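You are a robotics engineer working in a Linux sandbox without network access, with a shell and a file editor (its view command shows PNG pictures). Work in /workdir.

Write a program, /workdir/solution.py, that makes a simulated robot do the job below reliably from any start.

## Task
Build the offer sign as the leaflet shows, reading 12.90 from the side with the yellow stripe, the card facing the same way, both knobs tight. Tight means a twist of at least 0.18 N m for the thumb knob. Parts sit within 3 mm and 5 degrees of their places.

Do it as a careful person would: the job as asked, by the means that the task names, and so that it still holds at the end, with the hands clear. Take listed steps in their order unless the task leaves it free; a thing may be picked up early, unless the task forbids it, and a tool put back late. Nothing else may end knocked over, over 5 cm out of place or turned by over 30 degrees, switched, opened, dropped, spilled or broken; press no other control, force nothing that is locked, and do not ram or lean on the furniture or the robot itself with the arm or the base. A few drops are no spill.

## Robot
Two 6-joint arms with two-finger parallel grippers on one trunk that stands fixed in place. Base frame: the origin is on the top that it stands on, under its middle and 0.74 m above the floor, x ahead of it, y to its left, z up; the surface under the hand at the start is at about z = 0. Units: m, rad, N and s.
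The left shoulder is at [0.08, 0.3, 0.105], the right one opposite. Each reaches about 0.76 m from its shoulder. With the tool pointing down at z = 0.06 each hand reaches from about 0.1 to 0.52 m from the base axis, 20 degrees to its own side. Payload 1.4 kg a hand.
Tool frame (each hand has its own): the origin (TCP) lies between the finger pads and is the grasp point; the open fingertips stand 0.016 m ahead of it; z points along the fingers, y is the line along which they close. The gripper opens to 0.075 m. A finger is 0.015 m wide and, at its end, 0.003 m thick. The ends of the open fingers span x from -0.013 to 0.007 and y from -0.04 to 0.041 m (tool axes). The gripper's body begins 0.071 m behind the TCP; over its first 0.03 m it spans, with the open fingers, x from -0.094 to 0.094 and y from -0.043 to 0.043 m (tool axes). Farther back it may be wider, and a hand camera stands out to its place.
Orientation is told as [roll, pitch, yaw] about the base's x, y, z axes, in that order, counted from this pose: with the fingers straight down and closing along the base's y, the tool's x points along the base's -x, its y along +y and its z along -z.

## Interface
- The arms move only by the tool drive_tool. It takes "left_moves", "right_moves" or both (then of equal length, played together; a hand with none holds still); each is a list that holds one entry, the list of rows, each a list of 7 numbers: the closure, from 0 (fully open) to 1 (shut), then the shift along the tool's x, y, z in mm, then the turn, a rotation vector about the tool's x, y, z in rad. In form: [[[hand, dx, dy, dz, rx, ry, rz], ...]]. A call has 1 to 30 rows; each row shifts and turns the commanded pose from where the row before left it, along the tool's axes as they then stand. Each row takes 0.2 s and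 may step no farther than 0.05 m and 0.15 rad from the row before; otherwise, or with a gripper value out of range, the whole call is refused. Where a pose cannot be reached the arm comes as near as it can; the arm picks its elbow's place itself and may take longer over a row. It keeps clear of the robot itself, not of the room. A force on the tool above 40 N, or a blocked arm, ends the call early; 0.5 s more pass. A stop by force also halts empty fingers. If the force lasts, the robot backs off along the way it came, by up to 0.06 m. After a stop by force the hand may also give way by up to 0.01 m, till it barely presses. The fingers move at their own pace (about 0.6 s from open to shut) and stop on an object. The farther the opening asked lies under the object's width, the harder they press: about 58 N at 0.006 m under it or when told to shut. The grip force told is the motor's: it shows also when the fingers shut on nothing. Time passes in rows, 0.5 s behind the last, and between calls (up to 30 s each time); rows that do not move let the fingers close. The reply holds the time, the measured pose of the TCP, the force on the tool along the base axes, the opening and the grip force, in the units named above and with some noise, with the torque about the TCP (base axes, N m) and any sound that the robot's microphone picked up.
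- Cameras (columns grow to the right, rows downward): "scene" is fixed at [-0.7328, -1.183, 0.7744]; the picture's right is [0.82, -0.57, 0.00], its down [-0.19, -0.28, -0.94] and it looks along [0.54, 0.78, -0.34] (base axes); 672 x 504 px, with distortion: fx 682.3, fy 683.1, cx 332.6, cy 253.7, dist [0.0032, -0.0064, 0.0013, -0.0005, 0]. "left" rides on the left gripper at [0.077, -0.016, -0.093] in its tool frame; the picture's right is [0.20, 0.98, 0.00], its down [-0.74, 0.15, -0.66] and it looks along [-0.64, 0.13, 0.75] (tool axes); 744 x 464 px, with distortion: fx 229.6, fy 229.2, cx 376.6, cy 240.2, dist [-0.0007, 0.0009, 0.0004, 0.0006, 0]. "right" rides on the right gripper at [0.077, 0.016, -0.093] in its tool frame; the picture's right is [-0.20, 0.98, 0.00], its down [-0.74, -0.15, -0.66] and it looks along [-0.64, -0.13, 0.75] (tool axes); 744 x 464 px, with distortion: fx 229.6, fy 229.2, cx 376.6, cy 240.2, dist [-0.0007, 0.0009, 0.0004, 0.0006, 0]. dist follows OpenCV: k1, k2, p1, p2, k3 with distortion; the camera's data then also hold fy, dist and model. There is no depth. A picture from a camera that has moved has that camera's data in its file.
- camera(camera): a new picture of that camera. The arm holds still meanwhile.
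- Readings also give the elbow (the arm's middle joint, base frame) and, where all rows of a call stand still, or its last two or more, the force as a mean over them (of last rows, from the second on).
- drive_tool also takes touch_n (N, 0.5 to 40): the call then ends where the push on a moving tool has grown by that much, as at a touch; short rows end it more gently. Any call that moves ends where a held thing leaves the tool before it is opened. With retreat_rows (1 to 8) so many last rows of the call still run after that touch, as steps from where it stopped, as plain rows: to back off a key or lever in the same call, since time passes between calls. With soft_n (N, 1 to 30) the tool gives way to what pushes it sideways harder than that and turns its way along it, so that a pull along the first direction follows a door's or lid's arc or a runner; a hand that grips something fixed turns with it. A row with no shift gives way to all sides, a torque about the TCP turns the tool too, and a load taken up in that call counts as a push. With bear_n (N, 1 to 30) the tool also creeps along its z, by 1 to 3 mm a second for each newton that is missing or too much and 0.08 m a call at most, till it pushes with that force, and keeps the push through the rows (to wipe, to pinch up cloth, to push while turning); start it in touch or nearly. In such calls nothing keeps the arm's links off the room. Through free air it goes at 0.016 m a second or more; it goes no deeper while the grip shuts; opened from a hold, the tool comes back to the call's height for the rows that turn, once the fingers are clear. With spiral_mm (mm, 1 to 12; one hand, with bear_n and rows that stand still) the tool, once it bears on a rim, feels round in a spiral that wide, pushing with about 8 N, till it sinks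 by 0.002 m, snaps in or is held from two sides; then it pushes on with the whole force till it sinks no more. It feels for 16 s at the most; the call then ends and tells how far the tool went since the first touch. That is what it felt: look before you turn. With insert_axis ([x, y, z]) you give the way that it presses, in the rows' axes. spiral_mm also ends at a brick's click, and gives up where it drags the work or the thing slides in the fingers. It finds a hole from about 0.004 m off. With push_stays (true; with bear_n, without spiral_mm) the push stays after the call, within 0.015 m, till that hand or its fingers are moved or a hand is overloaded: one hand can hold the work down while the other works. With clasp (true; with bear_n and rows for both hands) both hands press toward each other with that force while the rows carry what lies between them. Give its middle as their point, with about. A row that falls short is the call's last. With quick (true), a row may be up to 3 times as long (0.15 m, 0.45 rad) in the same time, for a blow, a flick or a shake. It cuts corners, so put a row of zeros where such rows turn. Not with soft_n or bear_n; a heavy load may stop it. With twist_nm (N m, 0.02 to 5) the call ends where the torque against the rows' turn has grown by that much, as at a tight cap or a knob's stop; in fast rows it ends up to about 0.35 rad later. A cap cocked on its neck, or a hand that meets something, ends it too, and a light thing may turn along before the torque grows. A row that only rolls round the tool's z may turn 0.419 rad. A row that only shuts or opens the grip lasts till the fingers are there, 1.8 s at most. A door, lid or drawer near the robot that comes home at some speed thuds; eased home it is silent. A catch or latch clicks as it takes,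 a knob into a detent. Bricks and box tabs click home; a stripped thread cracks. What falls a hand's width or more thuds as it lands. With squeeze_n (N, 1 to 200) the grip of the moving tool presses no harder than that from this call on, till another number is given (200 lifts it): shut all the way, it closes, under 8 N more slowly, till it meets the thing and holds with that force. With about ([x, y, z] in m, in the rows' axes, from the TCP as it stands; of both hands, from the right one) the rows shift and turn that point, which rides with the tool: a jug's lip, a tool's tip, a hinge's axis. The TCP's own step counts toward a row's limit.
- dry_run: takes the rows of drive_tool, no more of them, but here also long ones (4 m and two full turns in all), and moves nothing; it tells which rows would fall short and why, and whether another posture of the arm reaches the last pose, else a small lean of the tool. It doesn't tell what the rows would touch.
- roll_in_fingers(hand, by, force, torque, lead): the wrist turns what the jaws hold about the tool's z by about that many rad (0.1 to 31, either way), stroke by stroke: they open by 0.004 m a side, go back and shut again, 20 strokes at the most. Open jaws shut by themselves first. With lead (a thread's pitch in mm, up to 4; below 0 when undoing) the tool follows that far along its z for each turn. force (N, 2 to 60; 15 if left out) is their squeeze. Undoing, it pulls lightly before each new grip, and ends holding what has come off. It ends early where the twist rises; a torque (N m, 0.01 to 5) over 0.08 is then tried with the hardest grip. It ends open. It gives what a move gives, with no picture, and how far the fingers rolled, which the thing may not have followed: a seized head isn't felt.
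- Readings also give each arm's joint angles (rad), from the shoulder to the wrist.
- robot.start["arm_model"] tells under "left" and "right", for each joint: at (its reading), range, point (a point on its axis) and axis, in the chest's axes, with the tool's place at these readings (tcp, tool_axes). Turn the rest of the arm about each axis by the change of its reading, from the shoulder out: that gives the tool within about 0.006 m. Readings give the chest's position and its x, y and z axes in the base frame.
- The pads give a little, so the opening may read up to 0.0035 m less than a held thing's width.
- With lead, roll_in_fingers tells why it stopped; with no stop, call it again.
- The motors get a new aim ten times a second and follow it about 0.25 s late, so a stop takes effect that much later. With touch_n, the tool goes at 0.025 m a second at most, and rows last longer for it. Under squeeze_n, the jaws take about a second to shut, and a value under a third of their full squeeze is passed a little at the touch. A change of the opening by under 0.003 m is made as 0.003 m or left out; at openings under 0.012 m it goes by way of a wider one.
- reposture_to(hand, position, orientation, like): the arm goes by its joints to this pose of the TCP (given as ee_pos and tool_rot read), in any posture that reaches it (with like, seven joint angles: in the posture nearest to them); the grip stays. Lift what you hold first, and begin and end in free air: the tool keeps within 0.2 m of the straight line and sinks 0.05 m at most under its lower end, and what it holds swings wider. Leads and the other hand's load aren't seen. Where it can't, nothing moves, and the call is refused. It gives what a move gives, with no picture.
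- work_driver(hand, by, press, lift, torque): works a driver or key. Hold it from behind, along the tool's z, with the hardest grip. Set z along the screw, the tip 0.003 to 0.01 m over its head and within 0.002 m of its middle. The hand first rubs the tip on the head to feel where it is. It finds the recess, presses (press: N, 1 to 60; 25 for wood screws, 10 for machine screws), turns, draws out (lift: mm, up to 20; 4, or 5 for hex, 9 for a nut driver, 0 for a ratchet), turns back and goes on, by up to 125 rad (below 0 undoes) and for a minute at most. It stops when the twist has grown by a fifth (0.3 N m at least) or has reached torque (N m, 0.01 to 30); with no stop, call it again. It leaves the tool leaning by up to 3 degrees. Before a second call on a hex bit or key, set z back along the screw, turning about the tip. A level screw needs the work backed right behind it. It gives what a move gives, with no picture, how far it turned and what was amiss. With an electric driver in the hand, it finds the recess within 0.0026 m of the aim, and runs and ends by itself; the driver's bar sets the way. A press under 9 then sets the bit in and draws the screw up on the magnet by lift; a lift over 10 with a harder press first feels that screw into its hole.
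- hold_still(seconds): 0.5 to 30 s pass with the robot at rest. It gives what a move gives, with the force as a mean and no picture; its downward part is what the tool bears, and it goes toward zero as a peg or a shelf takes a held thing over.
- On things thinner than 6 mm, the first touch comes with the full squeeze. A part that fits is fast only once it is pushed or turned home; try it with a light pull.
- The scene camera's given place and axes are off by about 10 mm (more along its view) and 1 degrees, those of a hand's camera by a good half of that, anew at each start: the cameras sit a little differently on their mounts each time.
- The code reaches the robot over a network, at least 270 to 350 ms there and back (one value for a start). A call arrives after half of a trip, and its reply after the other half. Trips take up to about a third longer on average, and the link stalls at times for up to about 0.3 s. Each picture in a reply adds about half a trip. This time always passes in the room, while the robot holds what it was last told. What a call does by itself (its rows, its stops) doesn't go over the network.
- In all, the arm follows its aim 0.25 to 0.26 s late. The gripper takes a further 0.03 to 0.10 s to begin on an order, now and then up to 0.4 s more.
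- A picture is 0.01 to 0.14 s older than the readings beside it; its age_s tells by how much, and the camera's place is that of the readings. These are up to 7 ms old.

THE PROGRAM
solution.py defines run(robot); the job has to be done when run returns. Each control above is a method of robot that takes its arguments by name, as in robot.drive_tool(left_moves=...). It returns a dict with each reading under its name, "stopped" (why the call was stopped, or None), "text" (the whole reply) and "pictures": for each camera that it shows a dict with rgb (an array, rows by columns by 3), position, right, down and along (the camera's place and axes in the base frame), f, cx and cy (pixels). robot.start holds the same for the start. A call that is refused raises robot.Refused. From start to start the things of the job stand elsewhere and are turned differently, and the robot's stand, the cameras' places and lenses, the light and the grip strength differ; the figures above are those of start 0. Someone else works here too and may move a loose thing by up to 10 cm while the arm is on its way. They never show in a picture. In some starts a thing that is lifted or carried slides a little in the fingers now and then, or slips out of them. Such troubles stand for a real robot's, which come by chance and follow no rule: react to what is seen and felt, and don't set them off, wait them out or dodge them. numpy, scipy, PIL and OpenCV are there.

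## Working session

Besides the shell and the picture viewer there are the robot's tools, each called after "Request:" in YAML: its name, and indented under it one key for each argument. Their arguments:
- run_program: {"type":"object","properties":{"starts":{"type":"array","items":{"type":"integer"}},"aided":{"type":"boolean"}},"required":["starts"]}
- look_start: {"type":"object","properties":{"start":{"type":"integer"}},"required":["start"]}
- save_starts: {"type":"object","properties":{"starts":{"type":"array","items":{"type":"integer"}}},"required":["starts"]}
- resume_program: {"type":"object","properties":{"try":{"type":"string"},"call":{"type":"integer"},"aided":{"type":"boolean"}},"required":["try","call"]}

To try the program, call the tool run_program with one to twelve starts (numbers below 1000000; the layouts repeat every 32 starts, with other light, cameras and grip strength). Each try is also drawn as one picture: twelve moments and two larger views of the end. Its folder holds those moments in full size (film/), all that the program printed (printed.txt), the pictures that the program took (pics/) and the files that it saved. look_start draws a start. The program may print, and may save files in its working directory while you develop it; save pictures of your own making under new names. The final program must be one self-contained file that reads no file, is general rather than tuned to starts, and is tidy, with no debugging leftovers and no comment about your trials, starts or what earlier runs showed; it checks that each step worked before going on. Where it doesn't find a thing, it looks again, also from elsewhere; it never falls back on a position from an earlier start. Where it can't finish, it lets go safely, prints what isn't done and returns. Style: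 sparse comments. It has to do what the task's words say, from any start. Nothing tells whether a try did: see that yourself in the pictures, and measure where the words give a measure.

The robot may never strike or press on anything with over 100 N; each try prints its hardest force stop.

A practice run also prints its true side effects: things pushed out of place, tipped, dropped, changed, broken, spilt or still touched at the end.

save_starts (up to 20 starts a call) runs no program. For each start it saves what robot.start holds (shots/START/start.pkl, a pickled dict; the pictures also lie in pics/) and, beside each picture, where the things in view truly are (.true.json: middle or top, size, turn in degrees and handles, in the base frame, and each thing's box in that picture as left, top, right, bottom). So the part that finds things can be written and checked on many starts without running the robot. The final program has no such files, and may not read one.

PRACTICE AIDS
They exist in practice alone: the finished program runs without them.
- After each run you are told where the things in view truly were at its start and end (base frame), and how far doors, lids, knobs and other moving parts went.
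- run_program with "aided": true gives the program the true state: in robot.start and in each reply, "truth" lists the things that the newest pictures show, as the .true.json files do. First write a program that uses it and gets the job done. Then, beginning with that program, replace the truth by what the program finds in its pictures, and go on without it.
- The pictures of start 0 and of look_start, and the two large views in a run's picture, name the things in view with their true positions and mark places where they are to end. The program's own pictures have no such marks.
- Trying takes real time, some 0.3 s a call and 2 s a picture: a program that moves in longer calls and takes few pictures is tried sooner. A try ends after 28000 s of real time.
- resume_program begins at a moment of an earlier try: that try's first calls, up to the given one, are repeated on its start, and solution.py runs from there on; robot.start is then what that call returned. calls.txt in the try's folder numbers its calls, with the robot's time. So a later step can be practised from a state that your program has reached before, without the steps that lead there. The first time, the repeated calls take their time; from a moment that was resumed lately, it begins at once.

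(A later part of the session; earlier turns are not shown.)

Request:
run_program:
  starts: [98,99,101,102,104,105,107,109,112,114,115,116]
  aided: true

```text
start 98: the program ran to its end; ended at 2537 s after 1097 calls; force stops 0; side effects: none; picture: runs/033_start98/film.png
truly, at the start (base frame, m): tile rail middle [0.295, 0.691, 0.007], turned -102.0 degrees; card rail middle [0.365, 0.658, 0.01], turned -93.0 degrees; top rail middle [0.569, 0.515, 0.006], turned 91.0 degrees; sign post middle [0.373, 0.361, 0.091], turned -79.0 degrees; sign post middle [0.384, 0.302, 0.091], turned -79.0 degrees; offer card middle [0.422, 0.34, 0.043], turned -79.0 degrees; figure one tile middle [0.111, 0.118, 0.025], turned 41.0 degrees; figure two tile middle [0.269, 0.176, 0.025], turned -81.0 degrees; decimal point tile middle [0.336, 0.171, 0.025], turned -129.0 degrees; figure nine tile middle [0.238, 0.12, 0.025], turned 6.0 degrees; figure zero tile middle [0.356, 0.091, 0.025], turned -36.0 degrees; thumb knob middle [0.12, 0.425, 0.01], turned 102.0 degrees; thumb knob middle [0.199, 0.657, 0.01], turned 163.0 degrees; violet price fence middle [0.38, -0.315, 0.026], turned -90.0 degrees; aloe price fence middle [0.42, -0.315, 0.026], turned -90.0 degrees; post holder middle [0.398, 0.335, 0.012], turned -79.0 degrees
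truly, at the end (base frame, m): tile rail middle [0.25, 0.35, 0.047], turned -90.0 degrees; card rail middle [0.249, 0.35, 0.104], turned -90.0 degrees; top rail middle [0.249, 0.35, 0.168], turned -90.0 degrees; sign post middle [0.249, 0.45, 0.099], turned -92.0 degrees; sign post middle [0.249, 0.25, 0.099], turned -92.0 degrees; offer card middle [0.249, 0.35, 0.136], turned -90.0 degrees; figure one tile middle [0.25, 0.413, 0.073], turned -90.0 degrees; figure two tile middle [0.25, 0.38, 0.073], turned -89.0 degrees; decimal point tile middle [0.249, 0.354, 0.073], turned -90.0 degrees; figure nine tile middle [0.25, 0.327, 0.073], turned -90.0 degrees; figure zero tile middle [0.249, 0.289, 0.073], turned -90.0 degrees; thumb knob middle [0.249, 0.25, 0.184], turned 115.0 degrees; thumb knob middle [0.249, 0.45, 0.184], turned 109.0 degrees; lane divider middle [0.27, -0.393, 0.026], turned -91.0 degrees; sign base middle [0.25, 0.35, 0.018], turned -90.0 degrees; back stop middle [0.38, -0.425, 0.048], turned -90.0 degrees
BAD []
DONE
cpu 227 calls 1097 rss 493

start 99: the program ran to its end; ended at 2524 s after 1084 calls; force stops 0; side effects: none; picture: runs/033_start99/film.png
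truly, at the start (base frame, m): tile rail middle [0.268, 0.278, 0.007], turned -75.0 degrees; card rail middle [0.539, 0.199, 0.01], turned 96.0 degrees; top rail middle [0.447, 0.23, 0.006], turned -89.0 degrees; sign post middle [0.346, -0.036, 0.091], turned -90.0 degrees; sign post middle [0.346, -0.096, 0.091], turned -90.0 degrees; offer card middle [0.39, -0.066, 0.043], turned -90.0 degrees; figure one tile middle [0.358, -0.338, 0.025], turned 155.0 degrees; figure two tile middle [0.345, -0.221, 0.025], turned 46.0 degrees; decimal point tile middle [0.248, -0.215, 0.025], turned 107.0 degrees; figure nine tile middle [0.156, -0.058, 0.025], turned -154.0 degrees; figure zero tile middle [0.158, -0.355, 0.025], turned -30.0 degrees; thumb knob middle [0.346, 0.162, 0.01], turned -123.0 degrees; thumb knob middle [0.135, 0.084, 0.01], turned -125.0 degrees; figure three tile middle [0.315, -0.4, 0.025], turned -86.0 degrees; figure six tile middle [0.235, -0.33, 0.025], turned -92.0 degrees; offer sign leaflet middle [0.596, -0.219, 0.133], turned -93.0 degrees
truly, at the end (base frame, m): tile rail middle [0.25, -0.05, 0.047], turned -90.0 degrees; card rail middle [0.25, -0.05, 0.104], turned 90.0 degrees; top rail middle [0.251, -0.049, 0.168], turned -90.0 degrees; sign post middle [0.25, 0.05, 0.099], turned -92.0 degrees; sign post middle [0.25, -0.15, 0.099], turned -93.0 degrees; offer card middle [0.25, -0.05, 0.136], turned -90.0 degrees; figure one tile middle [0.25, 0.014, 0.073], turned -90.0 degrees; figure two tile middle [0.25, -0.019, 0.073], turned -90.0 degrees; decimal point tile middle [0.25, -0.045, 0.073], turned -90.0 degrees; figure nine tile middle [0.25, -0.072, 0.073], turned -90.0 degrees; figure zero tile middle [0.25, -0.11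, 0.073], turned -91.0 degrees; thumb knob middle [0.25, 0.05, 0.184], turned -159.0 degrees; thumb knob middle [0.25, -0.15, 0.184], turned 158.0 degrees; figure three tile middle [0.315, -0.4, 0.025], turned -86.0 degrees; figure six tile middle [0.235, -0.33, 0.025], turned -92.0 degrees; lane divider middle [0.27, -0.699, 0.026], turned -92.0 degrees
BAD []
DONE
cpu 278 calls 1084 rss 483

start 101: the program ran to its end; ended at 2516 s after 1052 calls; force stops 0; side effects: none; picture: runs/033_start101/film.png
truly, at the start (base frame, m): tile rail middle [0.249, 0.413, 0.007], turned -98.0 degrees; card rail middle [0.364, 0.359, 0.01], turned -93.0 degrees; top rail middle [0.539, 0.287, 0.006], turned 92.0 degrees; sign post middle [0.425, 0.181, 0.091], turned -87.0 degrees; sign post middle [0.428, 0.122, 0.091], turned -87.0 degrees; offer card middle [0.47, 0.154, 0.043], turned -87.0 degrees; figure one tile middle [0.417, -0.077, 0.025], turned -86.0 degrees; figure two tile middle [0.346, -0.096, 0.025], turned -159.0 degrees; decimal point tile middle [0.362, -0.189, 0.025], turned 140.0 degrees; figure nine tile middle [0.239, -0.304, 0.025], turned 149.0 degrees; figure zero tile middle [0.259, -0.115, 0.025], turned 91.0 degrees; thumb knob middle [0.475, 0.39, 0.01], turned -116.0 degrees; thumb knob middle [0.425, 0.384, 0.01], turned -93.0 degrees; figure three tile middle [0.315, -0.25, 0.025], turned -86.0 degrees; post holder middle [0.446, 0.153, 0.012], turned -87.0 degrees; figure six tile middle [0.235, -0.18, 0.025], turned -92.0 degrees
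truly, at the end (base frame, m): tile rail middle [0.25, 0.1, 0.047], turned 90.0 degrees; card rail middle [0.25, 0.1, 0.104], turned 90.0 degrees; top rail middle [0.251, 0.1, 0.168], turned 90.0 degrees; sign post middle [0.25, 0.2, 0.099], turned -92.0 degrees; sign post middle [0.25, 0.0, 0.099], turned 177.0 degrees; offer card middle [0.25, 0.1, 0.136], turned -90.0 degrees; figure one tile middle [0.251, 0.164, 0.073], turned -90.0 degrees; figure two tile middle [0.25, 0.131, 0.073], turned -90.0 degrees; decimal point tile middle [0.25, 0.104, 0.073], turned -90.0 degrees; figure nine tile middle [0.25, 0.077, 0.073], turned -90.0 degrees; figure zero tile middle [0.25, 0.039, 0.073], turned -90.0 degrees; thumb knob middle [0.25, 0.2, 0.184], turned -166.0 degrees; thumb knob middle [0.25, 0.0, 0.184], turned 179.0 degrees; lane divider middle [0.27, -0.549, 0.026], turned -92.0 degrees; lane divider middle [0.27, -0.596, 0.026], turned -89.0 degrees; lane divider middle [0.27, -0.643, 0.026], turned -91.0 degrees
BAD []
DONE
cpu 262 calls 1052 rss 523

start 102: the program ran to its end; ended at 3078 s after 1224 calls; force stops 0; side effects: none; picture: runs/033_start102/film.png
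truly, at the start (base frame, m): tile rail middle [0.445, 0.396, 0.007], turned 115.0 degrees; card rail middle [0.579, 0.257, 0.01], turned -135.0 degrees; top rail middle [0.647, 0.254, 0.006], turned -135.0 degrees; sign post middle [0.463, 0.066, 0.091], turned -156.0 degrees; sign post middle [0.408, 0.042, 0.091], turned -156.0 degrees; offer card middle [0.453, 0.013, 0.043], turned -156.0 degrees; figure one tile middle [0.327, -0.047, 0.025], turned -168.0 degrees; figure two tile middle [0.147, -0.151, 0.025], turned 74.0 degrees; decimal point tile middle [0.223, -0.065, 0.025], turned 7.0 degrees; figure nine tile middle [0.282, -0.203, 0.025], turned -162.0 degrees; thumb knob middle [0.677, -0.011, 0.01], turned 120.0 degrees; thumb knob middle [0.45, 0.24, 0.01], turned 6.0 degrees; offer sign leaflet middle [0.392, -0.289, 0.133], turned -135.0 degrees; sign base middle [0.283, 0.141, 0.018], turned -135.0 degrees; post holder middle [0.443, 0.035, 0.012], turned -156.0 degrees; figure three tile middle [0.081, -0.152, 0.025], turned -131.0 degrees
truly, at the end (base frame, m): tile rail middle [0.283, 0.141, 0.047], turned 45.0 degrees; card rail middle [0.283, 0.141, 0.104], turned -135.0 degrees; top rail middle [0.283, 0.142, 0.168], turned 45.0 degrees; sign post middle [0.354, 0.212, 0.099], turned -137.0 degrees; sign post middle [0.212, 0.071, 0.099], turned -138.0 degrees; offer card middle [0.283, 0.141, 0.136], turned -135.0 degrees; figure one tile middle [0.329, 0.187, 0.073], turned -135.0 degrees; figure two tile middle [0.305, 0.164, 0.073], turned -135.0 degrees; decimal point tile middle [0.286, 0.146, 0.073], turned -136.0 degrees; figure nine tile middle [0.268, 0.127, 0.073], turned -136.0 degrees; figure zero tile middle [0.241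, 0.1, 0.073], turned -136.0 degrees; thumb knob middle [0.212, 0.071, 0.184], turned 128.0 degrees; thumb knob middle [0.354, 0.212, 0.184], turned -35.0 degrees; peach price fence middle [-0.039, -0.477, 0.026], turned -135.0 degrees; offer sign leaflet middle [0.392, -0.289, 0.133], turned -135.0 degrees; aloe price fence middle [-0.067, -0.449, 0.026], turned -135.0 degrees
BAD []
DONE
cpu 357 calls 1224 rss 523

start 104: the program ran to its end; ended at 2678 s after 1150 calls; force stops 0; side effects: none; picture: runs/033_start104/film.png
truly, at the start (base frame, m): tile rail middle [0.272, 0.263, 0.007], turned -93.0 degrees; card rail middle [0.347, 0.169, 0.01], turned -85.0 degrees; top rail middle [0.438, 0.156, 0.006], turned 107.0 degrees; sign post middle [0.311, -0.062, 0.091], turned -84.0 degrees; sign post middle [0.317, -0.122, 0.091], turned -84.0 degrees; offer card middle [0.358, -0.087, 0.043], turned -84.0 degrees; figure one tile middle [0.268, -0.344, 0.025], turned -1.0 degrees; figure two tile middle [0.169, -0.421, 0.025], turned -117.0 degrees; decimal point tile middle [0.43, -0.155, 0.025], turned -135.0 degrees; figure nine tile middle [0.25, -0.282, 0.025], turned -3.0 degrees; figure zero tile middle [0.376, -0.275, 0.025], turned 56.0 degrees; thumb knob middle [0.126, 0.114, 0.01], turned 169.0 degrees; thumb knob middle [0.207, 0.196, 0.01], turned -17.0 degrees; offer sign leaflet middle [0.578, -0.256, 0.133], turned -90.0 degrees; figure three tile middle [0.265, -0.4, 0.025], turned -86.0 degrees; figure six tile middle [0.185, -0.33, 0.025], turned -92.0 degrees
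truly, at the end (base frame, m): tile rail middle [0.2, -0.05, 0.047], turned 90.0 degrees; card rail middle [0.2, -0.05, 0.104], turned -90.0 degrees; top rail middle [0.2, -0.05, 0.168], turned 90.0 degrees; sign post middle [0.2, 0.05, 0.099], turned -2.0 degrees; sign post middle [0.2, -0.15, 0.099], turned -93.0 degrees; offer card middle [0.2, -0.05, 0.136], turned -90.0 degrees; figure two tile middle [0.2, -0.018, 0.073], turned -90.0 degrees; decimal point tile middle [0.2, -0.045, 0.073], turned -90.0 degrees; figure nine tile middle [0.2, -0.072, 0.073], turned -91.0 degrees; figure zero tile middle [0.199, -0.109, 0.073], turned -90.0 degrees; thumb knob middle [0.2, -0.15, 0.184], turned 90.0 degrees; thumb knob middle [0.2, 0.05, 0.184], turned -9.0 degrees; figure three tile middle [0.265, -0.4, 0.025], turned -86.0 degrees; figure six tile middle [0.185, -0.33, 0.025], turned -92.0 degrees; lane divider middle [0.22, -0.699, 0.026], turned -92.0 degrees; violet price fence middle [0.33, -0.715, 0.026], turned -90.0 degrees
BAD []
DONE
cpu 281 calls 1150 rss 507

start 105: the program ran to its end; ended at 2644 s after 1181 calls; force stops 0; side effects: none; picture: runs/033_start105/film.png
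truly, at the start (base frame, m): tile rail middle [0.288, 0.268, 0.007], turned -87.0 degrees; card rail middle [0.373, 0.339, 0.01], turned -89.0 degrees; top rail middle [0.452, 0.249, 0.006], turned -91.0 degrees; sign post middle [0.367, -0.095, 0.091], turned -81.0 degrees; offer card middle [0.406, -0.059, 0.043], turned -81.0 degrees; figure one tile middle [0.336, -0.279, 0.025], turned -17.0 degrees; figure two tile middle [0.108, 0.053, 0.025], turned 20.0 degrees; decimal point tile middle [0.162, -0.282, 0.025], turned 80.0 degrees; figure zero tile middle [0.483, -0.07, 0.025], turned -12.0 degrees; thumb knob middle [0.63, 0.123, 0.01], turned -60.0 degrees; thumb knob middle [0.577, 0.256, 0.01], turned -55.0 degrees; figure three tile middle [0.315, -0.35, 0.025], turned -86.0 degrees; figure six tile middle [0.235, -0.28, 0.025], turned -92.0 degrees; offer sign leaflet middle [0.624, -0.2, 0.133], turned -90.0 degrees; post holder middle [0.382, -0.063, 0.012], turned -81.0 degrees; sign base middle [0.25, 0.0, 0.018], turned -90.0 degrees
truly, at the end (base frame, m): tile rail middle [0.25, 0.0, 0.047], turned -90.0 degrees; card rail middle [0.25, 0.0, 0.104], turned 90.0 degrees; top rail middle [0.25, 0.0, 0.168], turned -90.0 degrees; sign post middle [0.25, 0.1, 0.099], turned -92.0 degrees; sign post middle [0.25, -0.1, 0.099], turned -92.0 degrees; offer card middle [0.25, 0.0, 0.136], turned -90.0 degrees; figure one tile middle [0.251, 0.063, 0.073], turned -90.0 degrees; figure two tile middle [0.25, 0.03, 0.073], turned -90.0 degrees; decimal point tile middle [0.25, 0.004, 0.073], turned -90.0 degrees; figure nine tile middle [0.25, -0.023, 0.073], turned -90.0 degrees; figure zero tile middle [0.25, -0.061, 0.073], turned -91.0 degrees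; thumb knob middle [0.25, -0.1, 0.184], turned -156.0 degrees; thumb knob middle [0.25, 0.1, 0.184], turned -122.0 degrees; lane divider middle [0.27, -0.649, 0.026], turned -92.0 degrees; figure three tile middle [0.315, -0.35, 0.025], turned -86.0 degrees; figure six tile middle [0.235, -0.28, 0.025], turned -92.0 degrees
BAD []
DONE
cpu 256 calls 1181 rss 468

start 107: the program ran to its end; ended at 462 s after 170 calls; force stops 0; side effects: none; picture: runs/033_start107/film.png
truly, at the start (base frame, m): tile rail middle [0.225, 0.71, 0.007], turned -98.0 degrees; card rail middle [0.03, 0.551, 0.01], turned -49.0 degrees; top rail middle [0.504, 0.599, 0.006], turned 96.0 degrees; sign post middle [0.368, 0.393, 0.091], turned -89.0 degrees; sign post middle [0.369, 0.333, 0.091], turned -89.0 degrees; offer card middle [0.412, 0.364, 0.043], turned -89.0 degrees; figure one tile middle [0.394, 0.061, 0.025], turned 94.0 degrees; figure two tile middle [0.283, 0.162, 0.025], turned -173.0 degrees; decimal point tile middle [0.349, 0.142, 0.025], turned 63.0 degrees; figure nine tile middle [0.173, -0.043, 0.025], turned -138.0 degrees; figure zero tile middle [0.314, 0.088, 0.025], turned 103.0 degrees; thumb knob middle [0.303, 0.587, 0.01], turned -155.0 degrees; thumb knob middle [0.44, 0.741, 0.01], turned -99.0 degrees; violet price fence middle [0.38, -0.315, 0.026], turned -90.0 degrees; aloe price fence middle [0.42, -0.315, 0.026], turned -90.0 degrees; peach price fence middle [0.46, -0.315, 0.026], turned -90.0 degrees
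truly, at the end (base frame, m): tile rail middle [0.225, 0.71, 0.007], turned -98.0 degrees; card rail middle [0.03, 0.551, 0.01], turned -49.0 degrees; top rail middle [0.504, 0.599, 0.006], turned 96.0 degrees; sign post middle [0.368, 0.393, 0.091], turned -89.0 degrees; sign post middle [0.369, 0.333, 0.091], turned -89.0 degrees; offer card middle [0.412, 0.364, 0.043], turned -89.0 degrees; figure one tile middle [0.394, 0.061, 0.025], turned 94.0 degrees; figure two tile middle [0.283, 0.162, 0.025], turned -173.0 degrees; decimal point tile middle [0.349, 0.142, 0.025], turned 63.0 degrees; figure nine tile middle [0.173, -0.043, 0.025], turned -138.0 degrees; figure zero tile middle [0.314, 0.088, 0.025], turned 103.0 degrees; thumb knob middle [0.303, 0.587, 0.01], turned -155.0 degrees; thumb knob middle [0.44, 0.741, 0.01], turned -99.0 degrees; lane divider middle [0.27, -0.393, 0.026], turned -91.0 degrees; back stop middle [0.38, -0.425, 0.048], turned -90.0 degrees; lane divider middle [0.27, -0.346, 0.026], turned -89.0 degrees
FAILED in finding the parts Failure('not to be seen: card rail')
cpu 91 calls 170 rss 381

start 109: the program ran to its end; ended at 2510 s after 1069 calls; force stops 0; side effects: none; picture: runs/033_start109/film.png
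truly, at the start (base frame, m): tile rail middle [0.282, 0.266, 0.007], turned -90.0 degrees; card rail middle [0.362, 0.219, 0.01], turned -88.0 degrees; top rail middle [0.553, 0.238, 0.006], turned 145.0 degrees; sign post middle [0.415, -0.01, 0.091], turned -90.0 degrees; sign post middle [0.416, -0.07, 0.091], turned -90.0 degrees; offer card middle [0.459, -0.04, 0.043], turned -90.0 degrees; figure one tile middle [0.344, -0.273, 0.025], turned -161.0 degrees; figure two tile middle [0.419, -0.217, 0.025], turned -9.0 degrees; decimal point tile middle [0.392, -0.176, 0.025], turned 149.0 degrees; figure nine tile middle [0.144, 0.058, 0.025], turned -49.0 degrees; figure zero tile middle [0.48, -0.242, 0.025], turned -91.0 degrees; thumb knob middle [0.099, 0.119, 0.01], turned 94.0 degrees; thumb knob middle [0.345, -0.052, 0.01], turned 75.0 degrees; figure three tile middle [0.315, -0.4, 0.025], turned -86.0 degrees; figure six tile middle [0.235, -0.33, 0.025], turned -92.0 degrees; offer sign leaflet middle [0.619, -0.209, 0.133], turned -89.0 degrees
truly, at the end (base frame, m): tile rail middle [0.25, -0.05, 0.047], turned 90.0 degrees; card rail middle [0.25, -0.05, 0.104], turned -90.0 degrees; top rail middle [0.251, -0.051, 0.168], turned 90.0 degrees; sign post middle [0.25, -0.15, 0.099], turned -92.0 degrees; offer card middle [0.25, -0.05, 0.136], turned -90.0 degrees; decimal point tile middle [0.25, -0.046, 0.073], turned -91.0 degrees; figure nine tile middle [0.25, -0.073, 0.073], turned -91.0 degrees; figure zero tile middle [0.249, -0.111, 0.073], turned -91.0 degrees; thumb knob middle [0.25, 0.05, 0.184], turned 167.0 degrees; thumb knob middle [0.25, -0.15, 0.184], turned 22.0 degrees; figure three tile middle [0.315, -0.4, 0.025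], turned -86.0 degrees; figure six tile middle [0.235, -0.33, 0.025], turned -92.0 degrees; lane divider middle [0.27, -0.699, 0.026], turned -92.0 degrees; lane divider middle [0.27, -0.746, 0.026], turned -89.0 degrees; violet price fence middle [0.38, -0.715, 0.026], turned -90.0 degrees
BAD []
DONE
cpu 230 calls 1069 rss 444

start 112: the program ran to its end; ended at 2730 s after 1170 calls; force stops 0; side effects: none; picture: runs/033_start112/film.png
truly, at the start (base frame, m): tile rail middle [0.138, 0.121, 0.007], turned 94.0 degrees; card rail middle [0.386, 0.269, 0.01], turned -87.0 degrees; top rail middle [0.509, 0.043, 0.006], turned 116.0 degrees; sign post middle [0.359, -0.057, 0.091], turned -87.0 degrees; sign post middle [0.362, -0.117, 0.091], turned -87.0 degrees; offer card middle [0.405, -0.084, 0.043], turned -87.0 degrees; figure one tile middle [0.22, -0.327, 0.025], turned 177.0 degrees; figure two tile middle [0.405, -0.24, 0.025], turned 92.0 degrees; decimal point tile middle [0.364, -0.56, 0.025], turned -24.0 degrees; figure nine tile middle [0.335, -0.6, 0.025], turned 178.0 degrees; figure zero tile middle [0.061, -0.529, 0.025], turned -41.0 degrees; thumb knob middle [0.199, 0.099, 0.01], turned 46.0 degrees; thumb knob middle [0.135, -0.074, 0.01], turned -35.0 degrees; offer sign leaflet middle [0.589, -0.428, 0.133], turned -81.0 degrees; figure six tile middle [0.235, -0.43, 0.025], turned -92.0 degrees; sign base middle [0.25, -0.15, 0.018], turned -90.0 degrees
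truly, at the end (base frame, m): tile rail middle [0.25, -0.15, 0.047], turned -90.0 degrees; card rail middle [0.25, -0.15, 0.104], turned -90.0 degrees; top rail middle [0.25, -0.15, 0.168], turned 90.0 degrees; sign post middle [0.25, -0.05, 0.099], turned -2.0 degrees; sign post middle [0.25, -0.25, 0.099], turned -93.0 degrees; offer card middle [0.25, -0.15, 0.136], turned -90.0 degrees; figure one tile middle [0.25, -0.086, 0.073], turned -90.0 degrees; figure two tile middle [0.25, -0.119, 0.073], turned -90.0 degrees; decimal point tile middle [0.25, -0.145, 0.073], turned -90.0 degrees; figure nine tile middle [0.25, -0.172, 0.073], turned -90.0 degrees; figure zero tile middle [0.249, -0.209, 0.073], turned -90.0 degrees; thumb knob middle [0.25, -0.05, 0.184], turned 108.0 degrees; thumb knob middle [0.25, -0.25, 0.184], turned -138.0 degrees; figure six tile middle [0.235, -0.43, 0.025], turned -92.0 degrees; figure three tile middle [0.315, -0.5, 0.025], turned -86.0 degrees
BAD []
DONE
cpu 243 calls 1170 rss 511

start 114: the program ran to its end; ended at 2622 s after 1088 calls; force stops 0; side effects: none; picture: runs/033_start114/film.png
truly, at the start (base frame, m): tile rail middle [0.323, 0.472, 0.007], turned -89.0 degrees; card rail middle [0.162, 0.534, 0.01], turned 112.0 degrees; top rail middle [0.536, 0.426, 0.006], turned 172.0 degrees; sign post middle [0.363, 0.062, 0.091], turned -78.0 degrees; sign post middle [0.376, 0.003, 0.091], turned -78.0 degrees; offer card middle [0.412, 0.042, 0.043], turned -78.0 degrees; figure one tile middle [0.128, -0.141, 0.025], turned 15.0 degrees; figure two tile middle [0.219, -0.27, 0.025], turned -70.0 degrees; decimal point tile middle [0.49, 0.097, 0.025], turned 167.0 degrees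; figure nine tile middle [0.303, -0.071, 0.025], turned -80.0 degrees; figure zero tile middle [0.148, 0.056, 0.025], turned -101.0 degrees; thumb knob middle [0.443, 0.264, 0.01], turned -44.0 degrees; thumb knob middle [0.281, 0.317, 0.01], turned -34.0 degrees; figure three tile middle [0.315, -0.2, 0.025], turned -86.0 degrees; sign base middle [0.25, 0.15, 0.018], turned -90.0 degrees; violet price fence middle [0.38, -0.515, 0.026], turned -90.0 degrees
truly, at the end (base frame, m): tile rail middle [0.25, 0.15, 0.047], turned 90.0 degrees; card rail middle [0.25, 0.15, 0.104], turned -90.0 degrees; top rail middle [0.25, 0.15, 0.168], turned 90.0 degrees; sign post middle [0.25, 0.25, 0.099], turned -2.0 degrees; sign post middle [0.25, 0.05, 0.099], turned -93.0 degrees; offer card middle [0.25, 0.15, 0.136], turned -90.0 degrees; figure one tile middle [0.25, 0.214, 0.073], turned -90.0 degrees; figure two tile middle [0.25, 0.18, 0.073], turned -90.0 degrees; decimal point tile middle [0.25, 0.154, 0.073], turned -91.0 degrees; figure nine tile middle [0.25, 0.127, 0.073], turned -90.0 degrees; figure zero tile middle [0.25, 0.089, 0.073], turned -90.0 degrees; thumb knob middle [0.25, 0.05, 0.184], turned -132.0 degrees; thumb knob middle [0.25, 0.25, 0.184], turned 4.0 degrees; lane divider middle [0.27, -0.499, 0.026], turned -92.0 degrees; lane divider middle [0.27, -0.546, 0.026], turned -89.0 degrees; lane divider middle [0.27, -0.593, 0.026], turned -91.0 degrees
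BAD []
DONE
cpu 222 calls 1088 rss 501

start 115: the program ran to its end; ended at 2696 s after 1151 calls; force stops 0; side effects: none; picture: runs/033_start115/film.png
truly, at the start (base frame, m): tile rail middle [0.231, 0.262, 0.007], turned -90.0 degrees; card rail middle [0.337, 0.149, 0.01], turned -89.0 degrees; top rail middle [0.51, 0.209, 0.006], turned -123.0 degrees; sign post middle [0.36, -0.135, 0.091], turned -94.0 degrees; sign post middle [0.355, -0.195, 0.091], turned -94.0 degrees; offer card middle [0.401, -0.168, 0.043], turned -94.0 degrees; figure one tile middle [0.355, -0.399, 0.025], turned -92.0 degrees; figure two tile middle [0.217, -0.246, 0.025], turned 162.0 degrees; decimal point tile middle [0.167, -0.016, 0.025], turned 40.0 degrees; figure nine tile middle [0.265, -0.488, 0.025], turned -24.0 degrees; figure zero tile middle [0.308, -0.307, 0.025], turned -163.0 degrees; thumb knob middle [0.111, 0.01, 0.01], turned 109.0 degrees; thumb knob middle [0.162, 0.118, 0.01], turned 57.0 degrees; figure three tile middle [0.315, -0.4, 0.025], turned -86.0 degrees; post holder middle [0.377, -0.166, 0.012], turned -94.0 degrees; figure six tile middle [0.235, -0.33, 0.025], turned -92.0 degrees
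truly, at the end (base frame, m): tile rail middle [0.25, -0.05, 0.047], turned -90.0 degrees; card rail middle [0.25, -0.05, 0.104], turned -90.0 degrees; top rail middle [0.25, -0.05, 0.168], turned 90.0 degrees; sign post middle [0.25, 0.05, 0.099], turned -2.0 degrees; sign post middle [0.25, -0.15, 0.099], turned -92.0 degrees; offer card middle [0.25, -0.05, 0.136], turned -90.0 degrees; figure one tile middle [0.25, 0.014, 0.073], turned -91.0 degrees; figure zero tile middle [0.249, -0.111, 0.073], turned -90.0 degrees; thumb knob middle [0.25, -0.15, 0.184], turned -7.0 degrees; figure three tile middle [0.315, -0.4, 0.025], turned -86.0 degrees; figure six tile middle [0.235, -0.33, 0.025], turned -92.0 degrees; lane divider middle [0.27, -0.699, 0.026], turned -92.0 degrees; lane divider middle [0.27, -0.746, 0.026], turned -89.0 degrees; violet price fence middle [0.38, -0.715, 0.026], turned -90.0 degrees
BAD []
DONE
cpu 242 calls 1151 rss 464

start 116: the program ran to its end; ended at 2725 s after 1157 calls; force stops 0; side effects: none; picture: runs/033_start116/film.png
truly, at the start (base frame, m): tile rail middle [0.204, 0.34, 0.007], turned -101.0 degrees; card rail middle [0.376, 0.341, 0.01], turned -98.0 degrees; top rail middle [0.496, 0.348, 0.006], turned -77.0 degrees; sign post middle [0.369, 0.041, 0.091], turned -99.0 degrees; sign post middle [0.36, -0.018, 0.091], turned -99.0 degrees; offer card middle [0.408, 0.005, 0.043], turned -99.0 degrees; figure one tile middle [0.17, -0.172, 0.025], turned 138.0 degrees; figure two tile middle [0.284, -0.134, 0.025], turned 104.0 degrees; decimal point tile middle [0.479, -0.05, 0.025], turned 29.0 degrees; figure nine tile middle [0.371, -0.257, 0.025], turned -74.0 degrees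; figure zero tile middle [0.411, -0.146, 0.025], turned 72.0 degrees; thumb knob middle [0.548, 0.164, 0.01], turned -93.0 degrees; thumb knob middle [0.342, 0.177, 0.01], turned -67.0 degrees; figure three tile middle [0.315, -0.3, 0.025], turned -86.0 degrees; figure six tile middle [0.235, -0.23, 0.025], turned -92.0 degrees; offer sign leaflet middle [0.629, -0.216, 0.133], turned -89.0 degrees
truly, at the end (base frame, m): tile rail middle [0.25, 0.05, 0.047], turned 90.0 degrees; card rail middle [0.25, 0.05, 0.104], turned 90.0 degrees; top rail middle [0.251, 0.05, 0.168], turned -90.0 degrees; sign post middle [0.25, 0.15, 0.099], turned -91.0 degrees; sign post middle [0.25, -0.05, 0.099], turned -93.0 degrees; offer card middle [0.25, 0.05, 0.136], turned -90.0 degrees; figure one tile middle [0.25, 0.114, 0.073], turned -90.0 degrees; figure two tile middle [0.25, 0.08, 0.073], turned -90.0 degrees; decimal point tile middle [0.25, 0.054, 0.073], turned -90.0 degrees; figure nine tile middle [0.25, 0.027, 0.073], turned -91.0 degrees; figure zero tile middle [0.25, -0.011, 0.073], turned -90.0 degrees; thumb knob middle [0.25, -0.05, 0.184], turned -168.0 degrees; thumb knob middle [0.25, 0.149, 0.184], turned -91.0 degrees; lane divider middle [0.27, -0.599, 0.026], turned -92.0 degrees; lane divider middle [0.27, -0.646, 0.026], turned -89.0 degrees; lane divider middle [0.27, -0.693, 0.026], turned -91.0 degrees
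BAD []
DONE
cpu 273 calls 1157 rss 483
```

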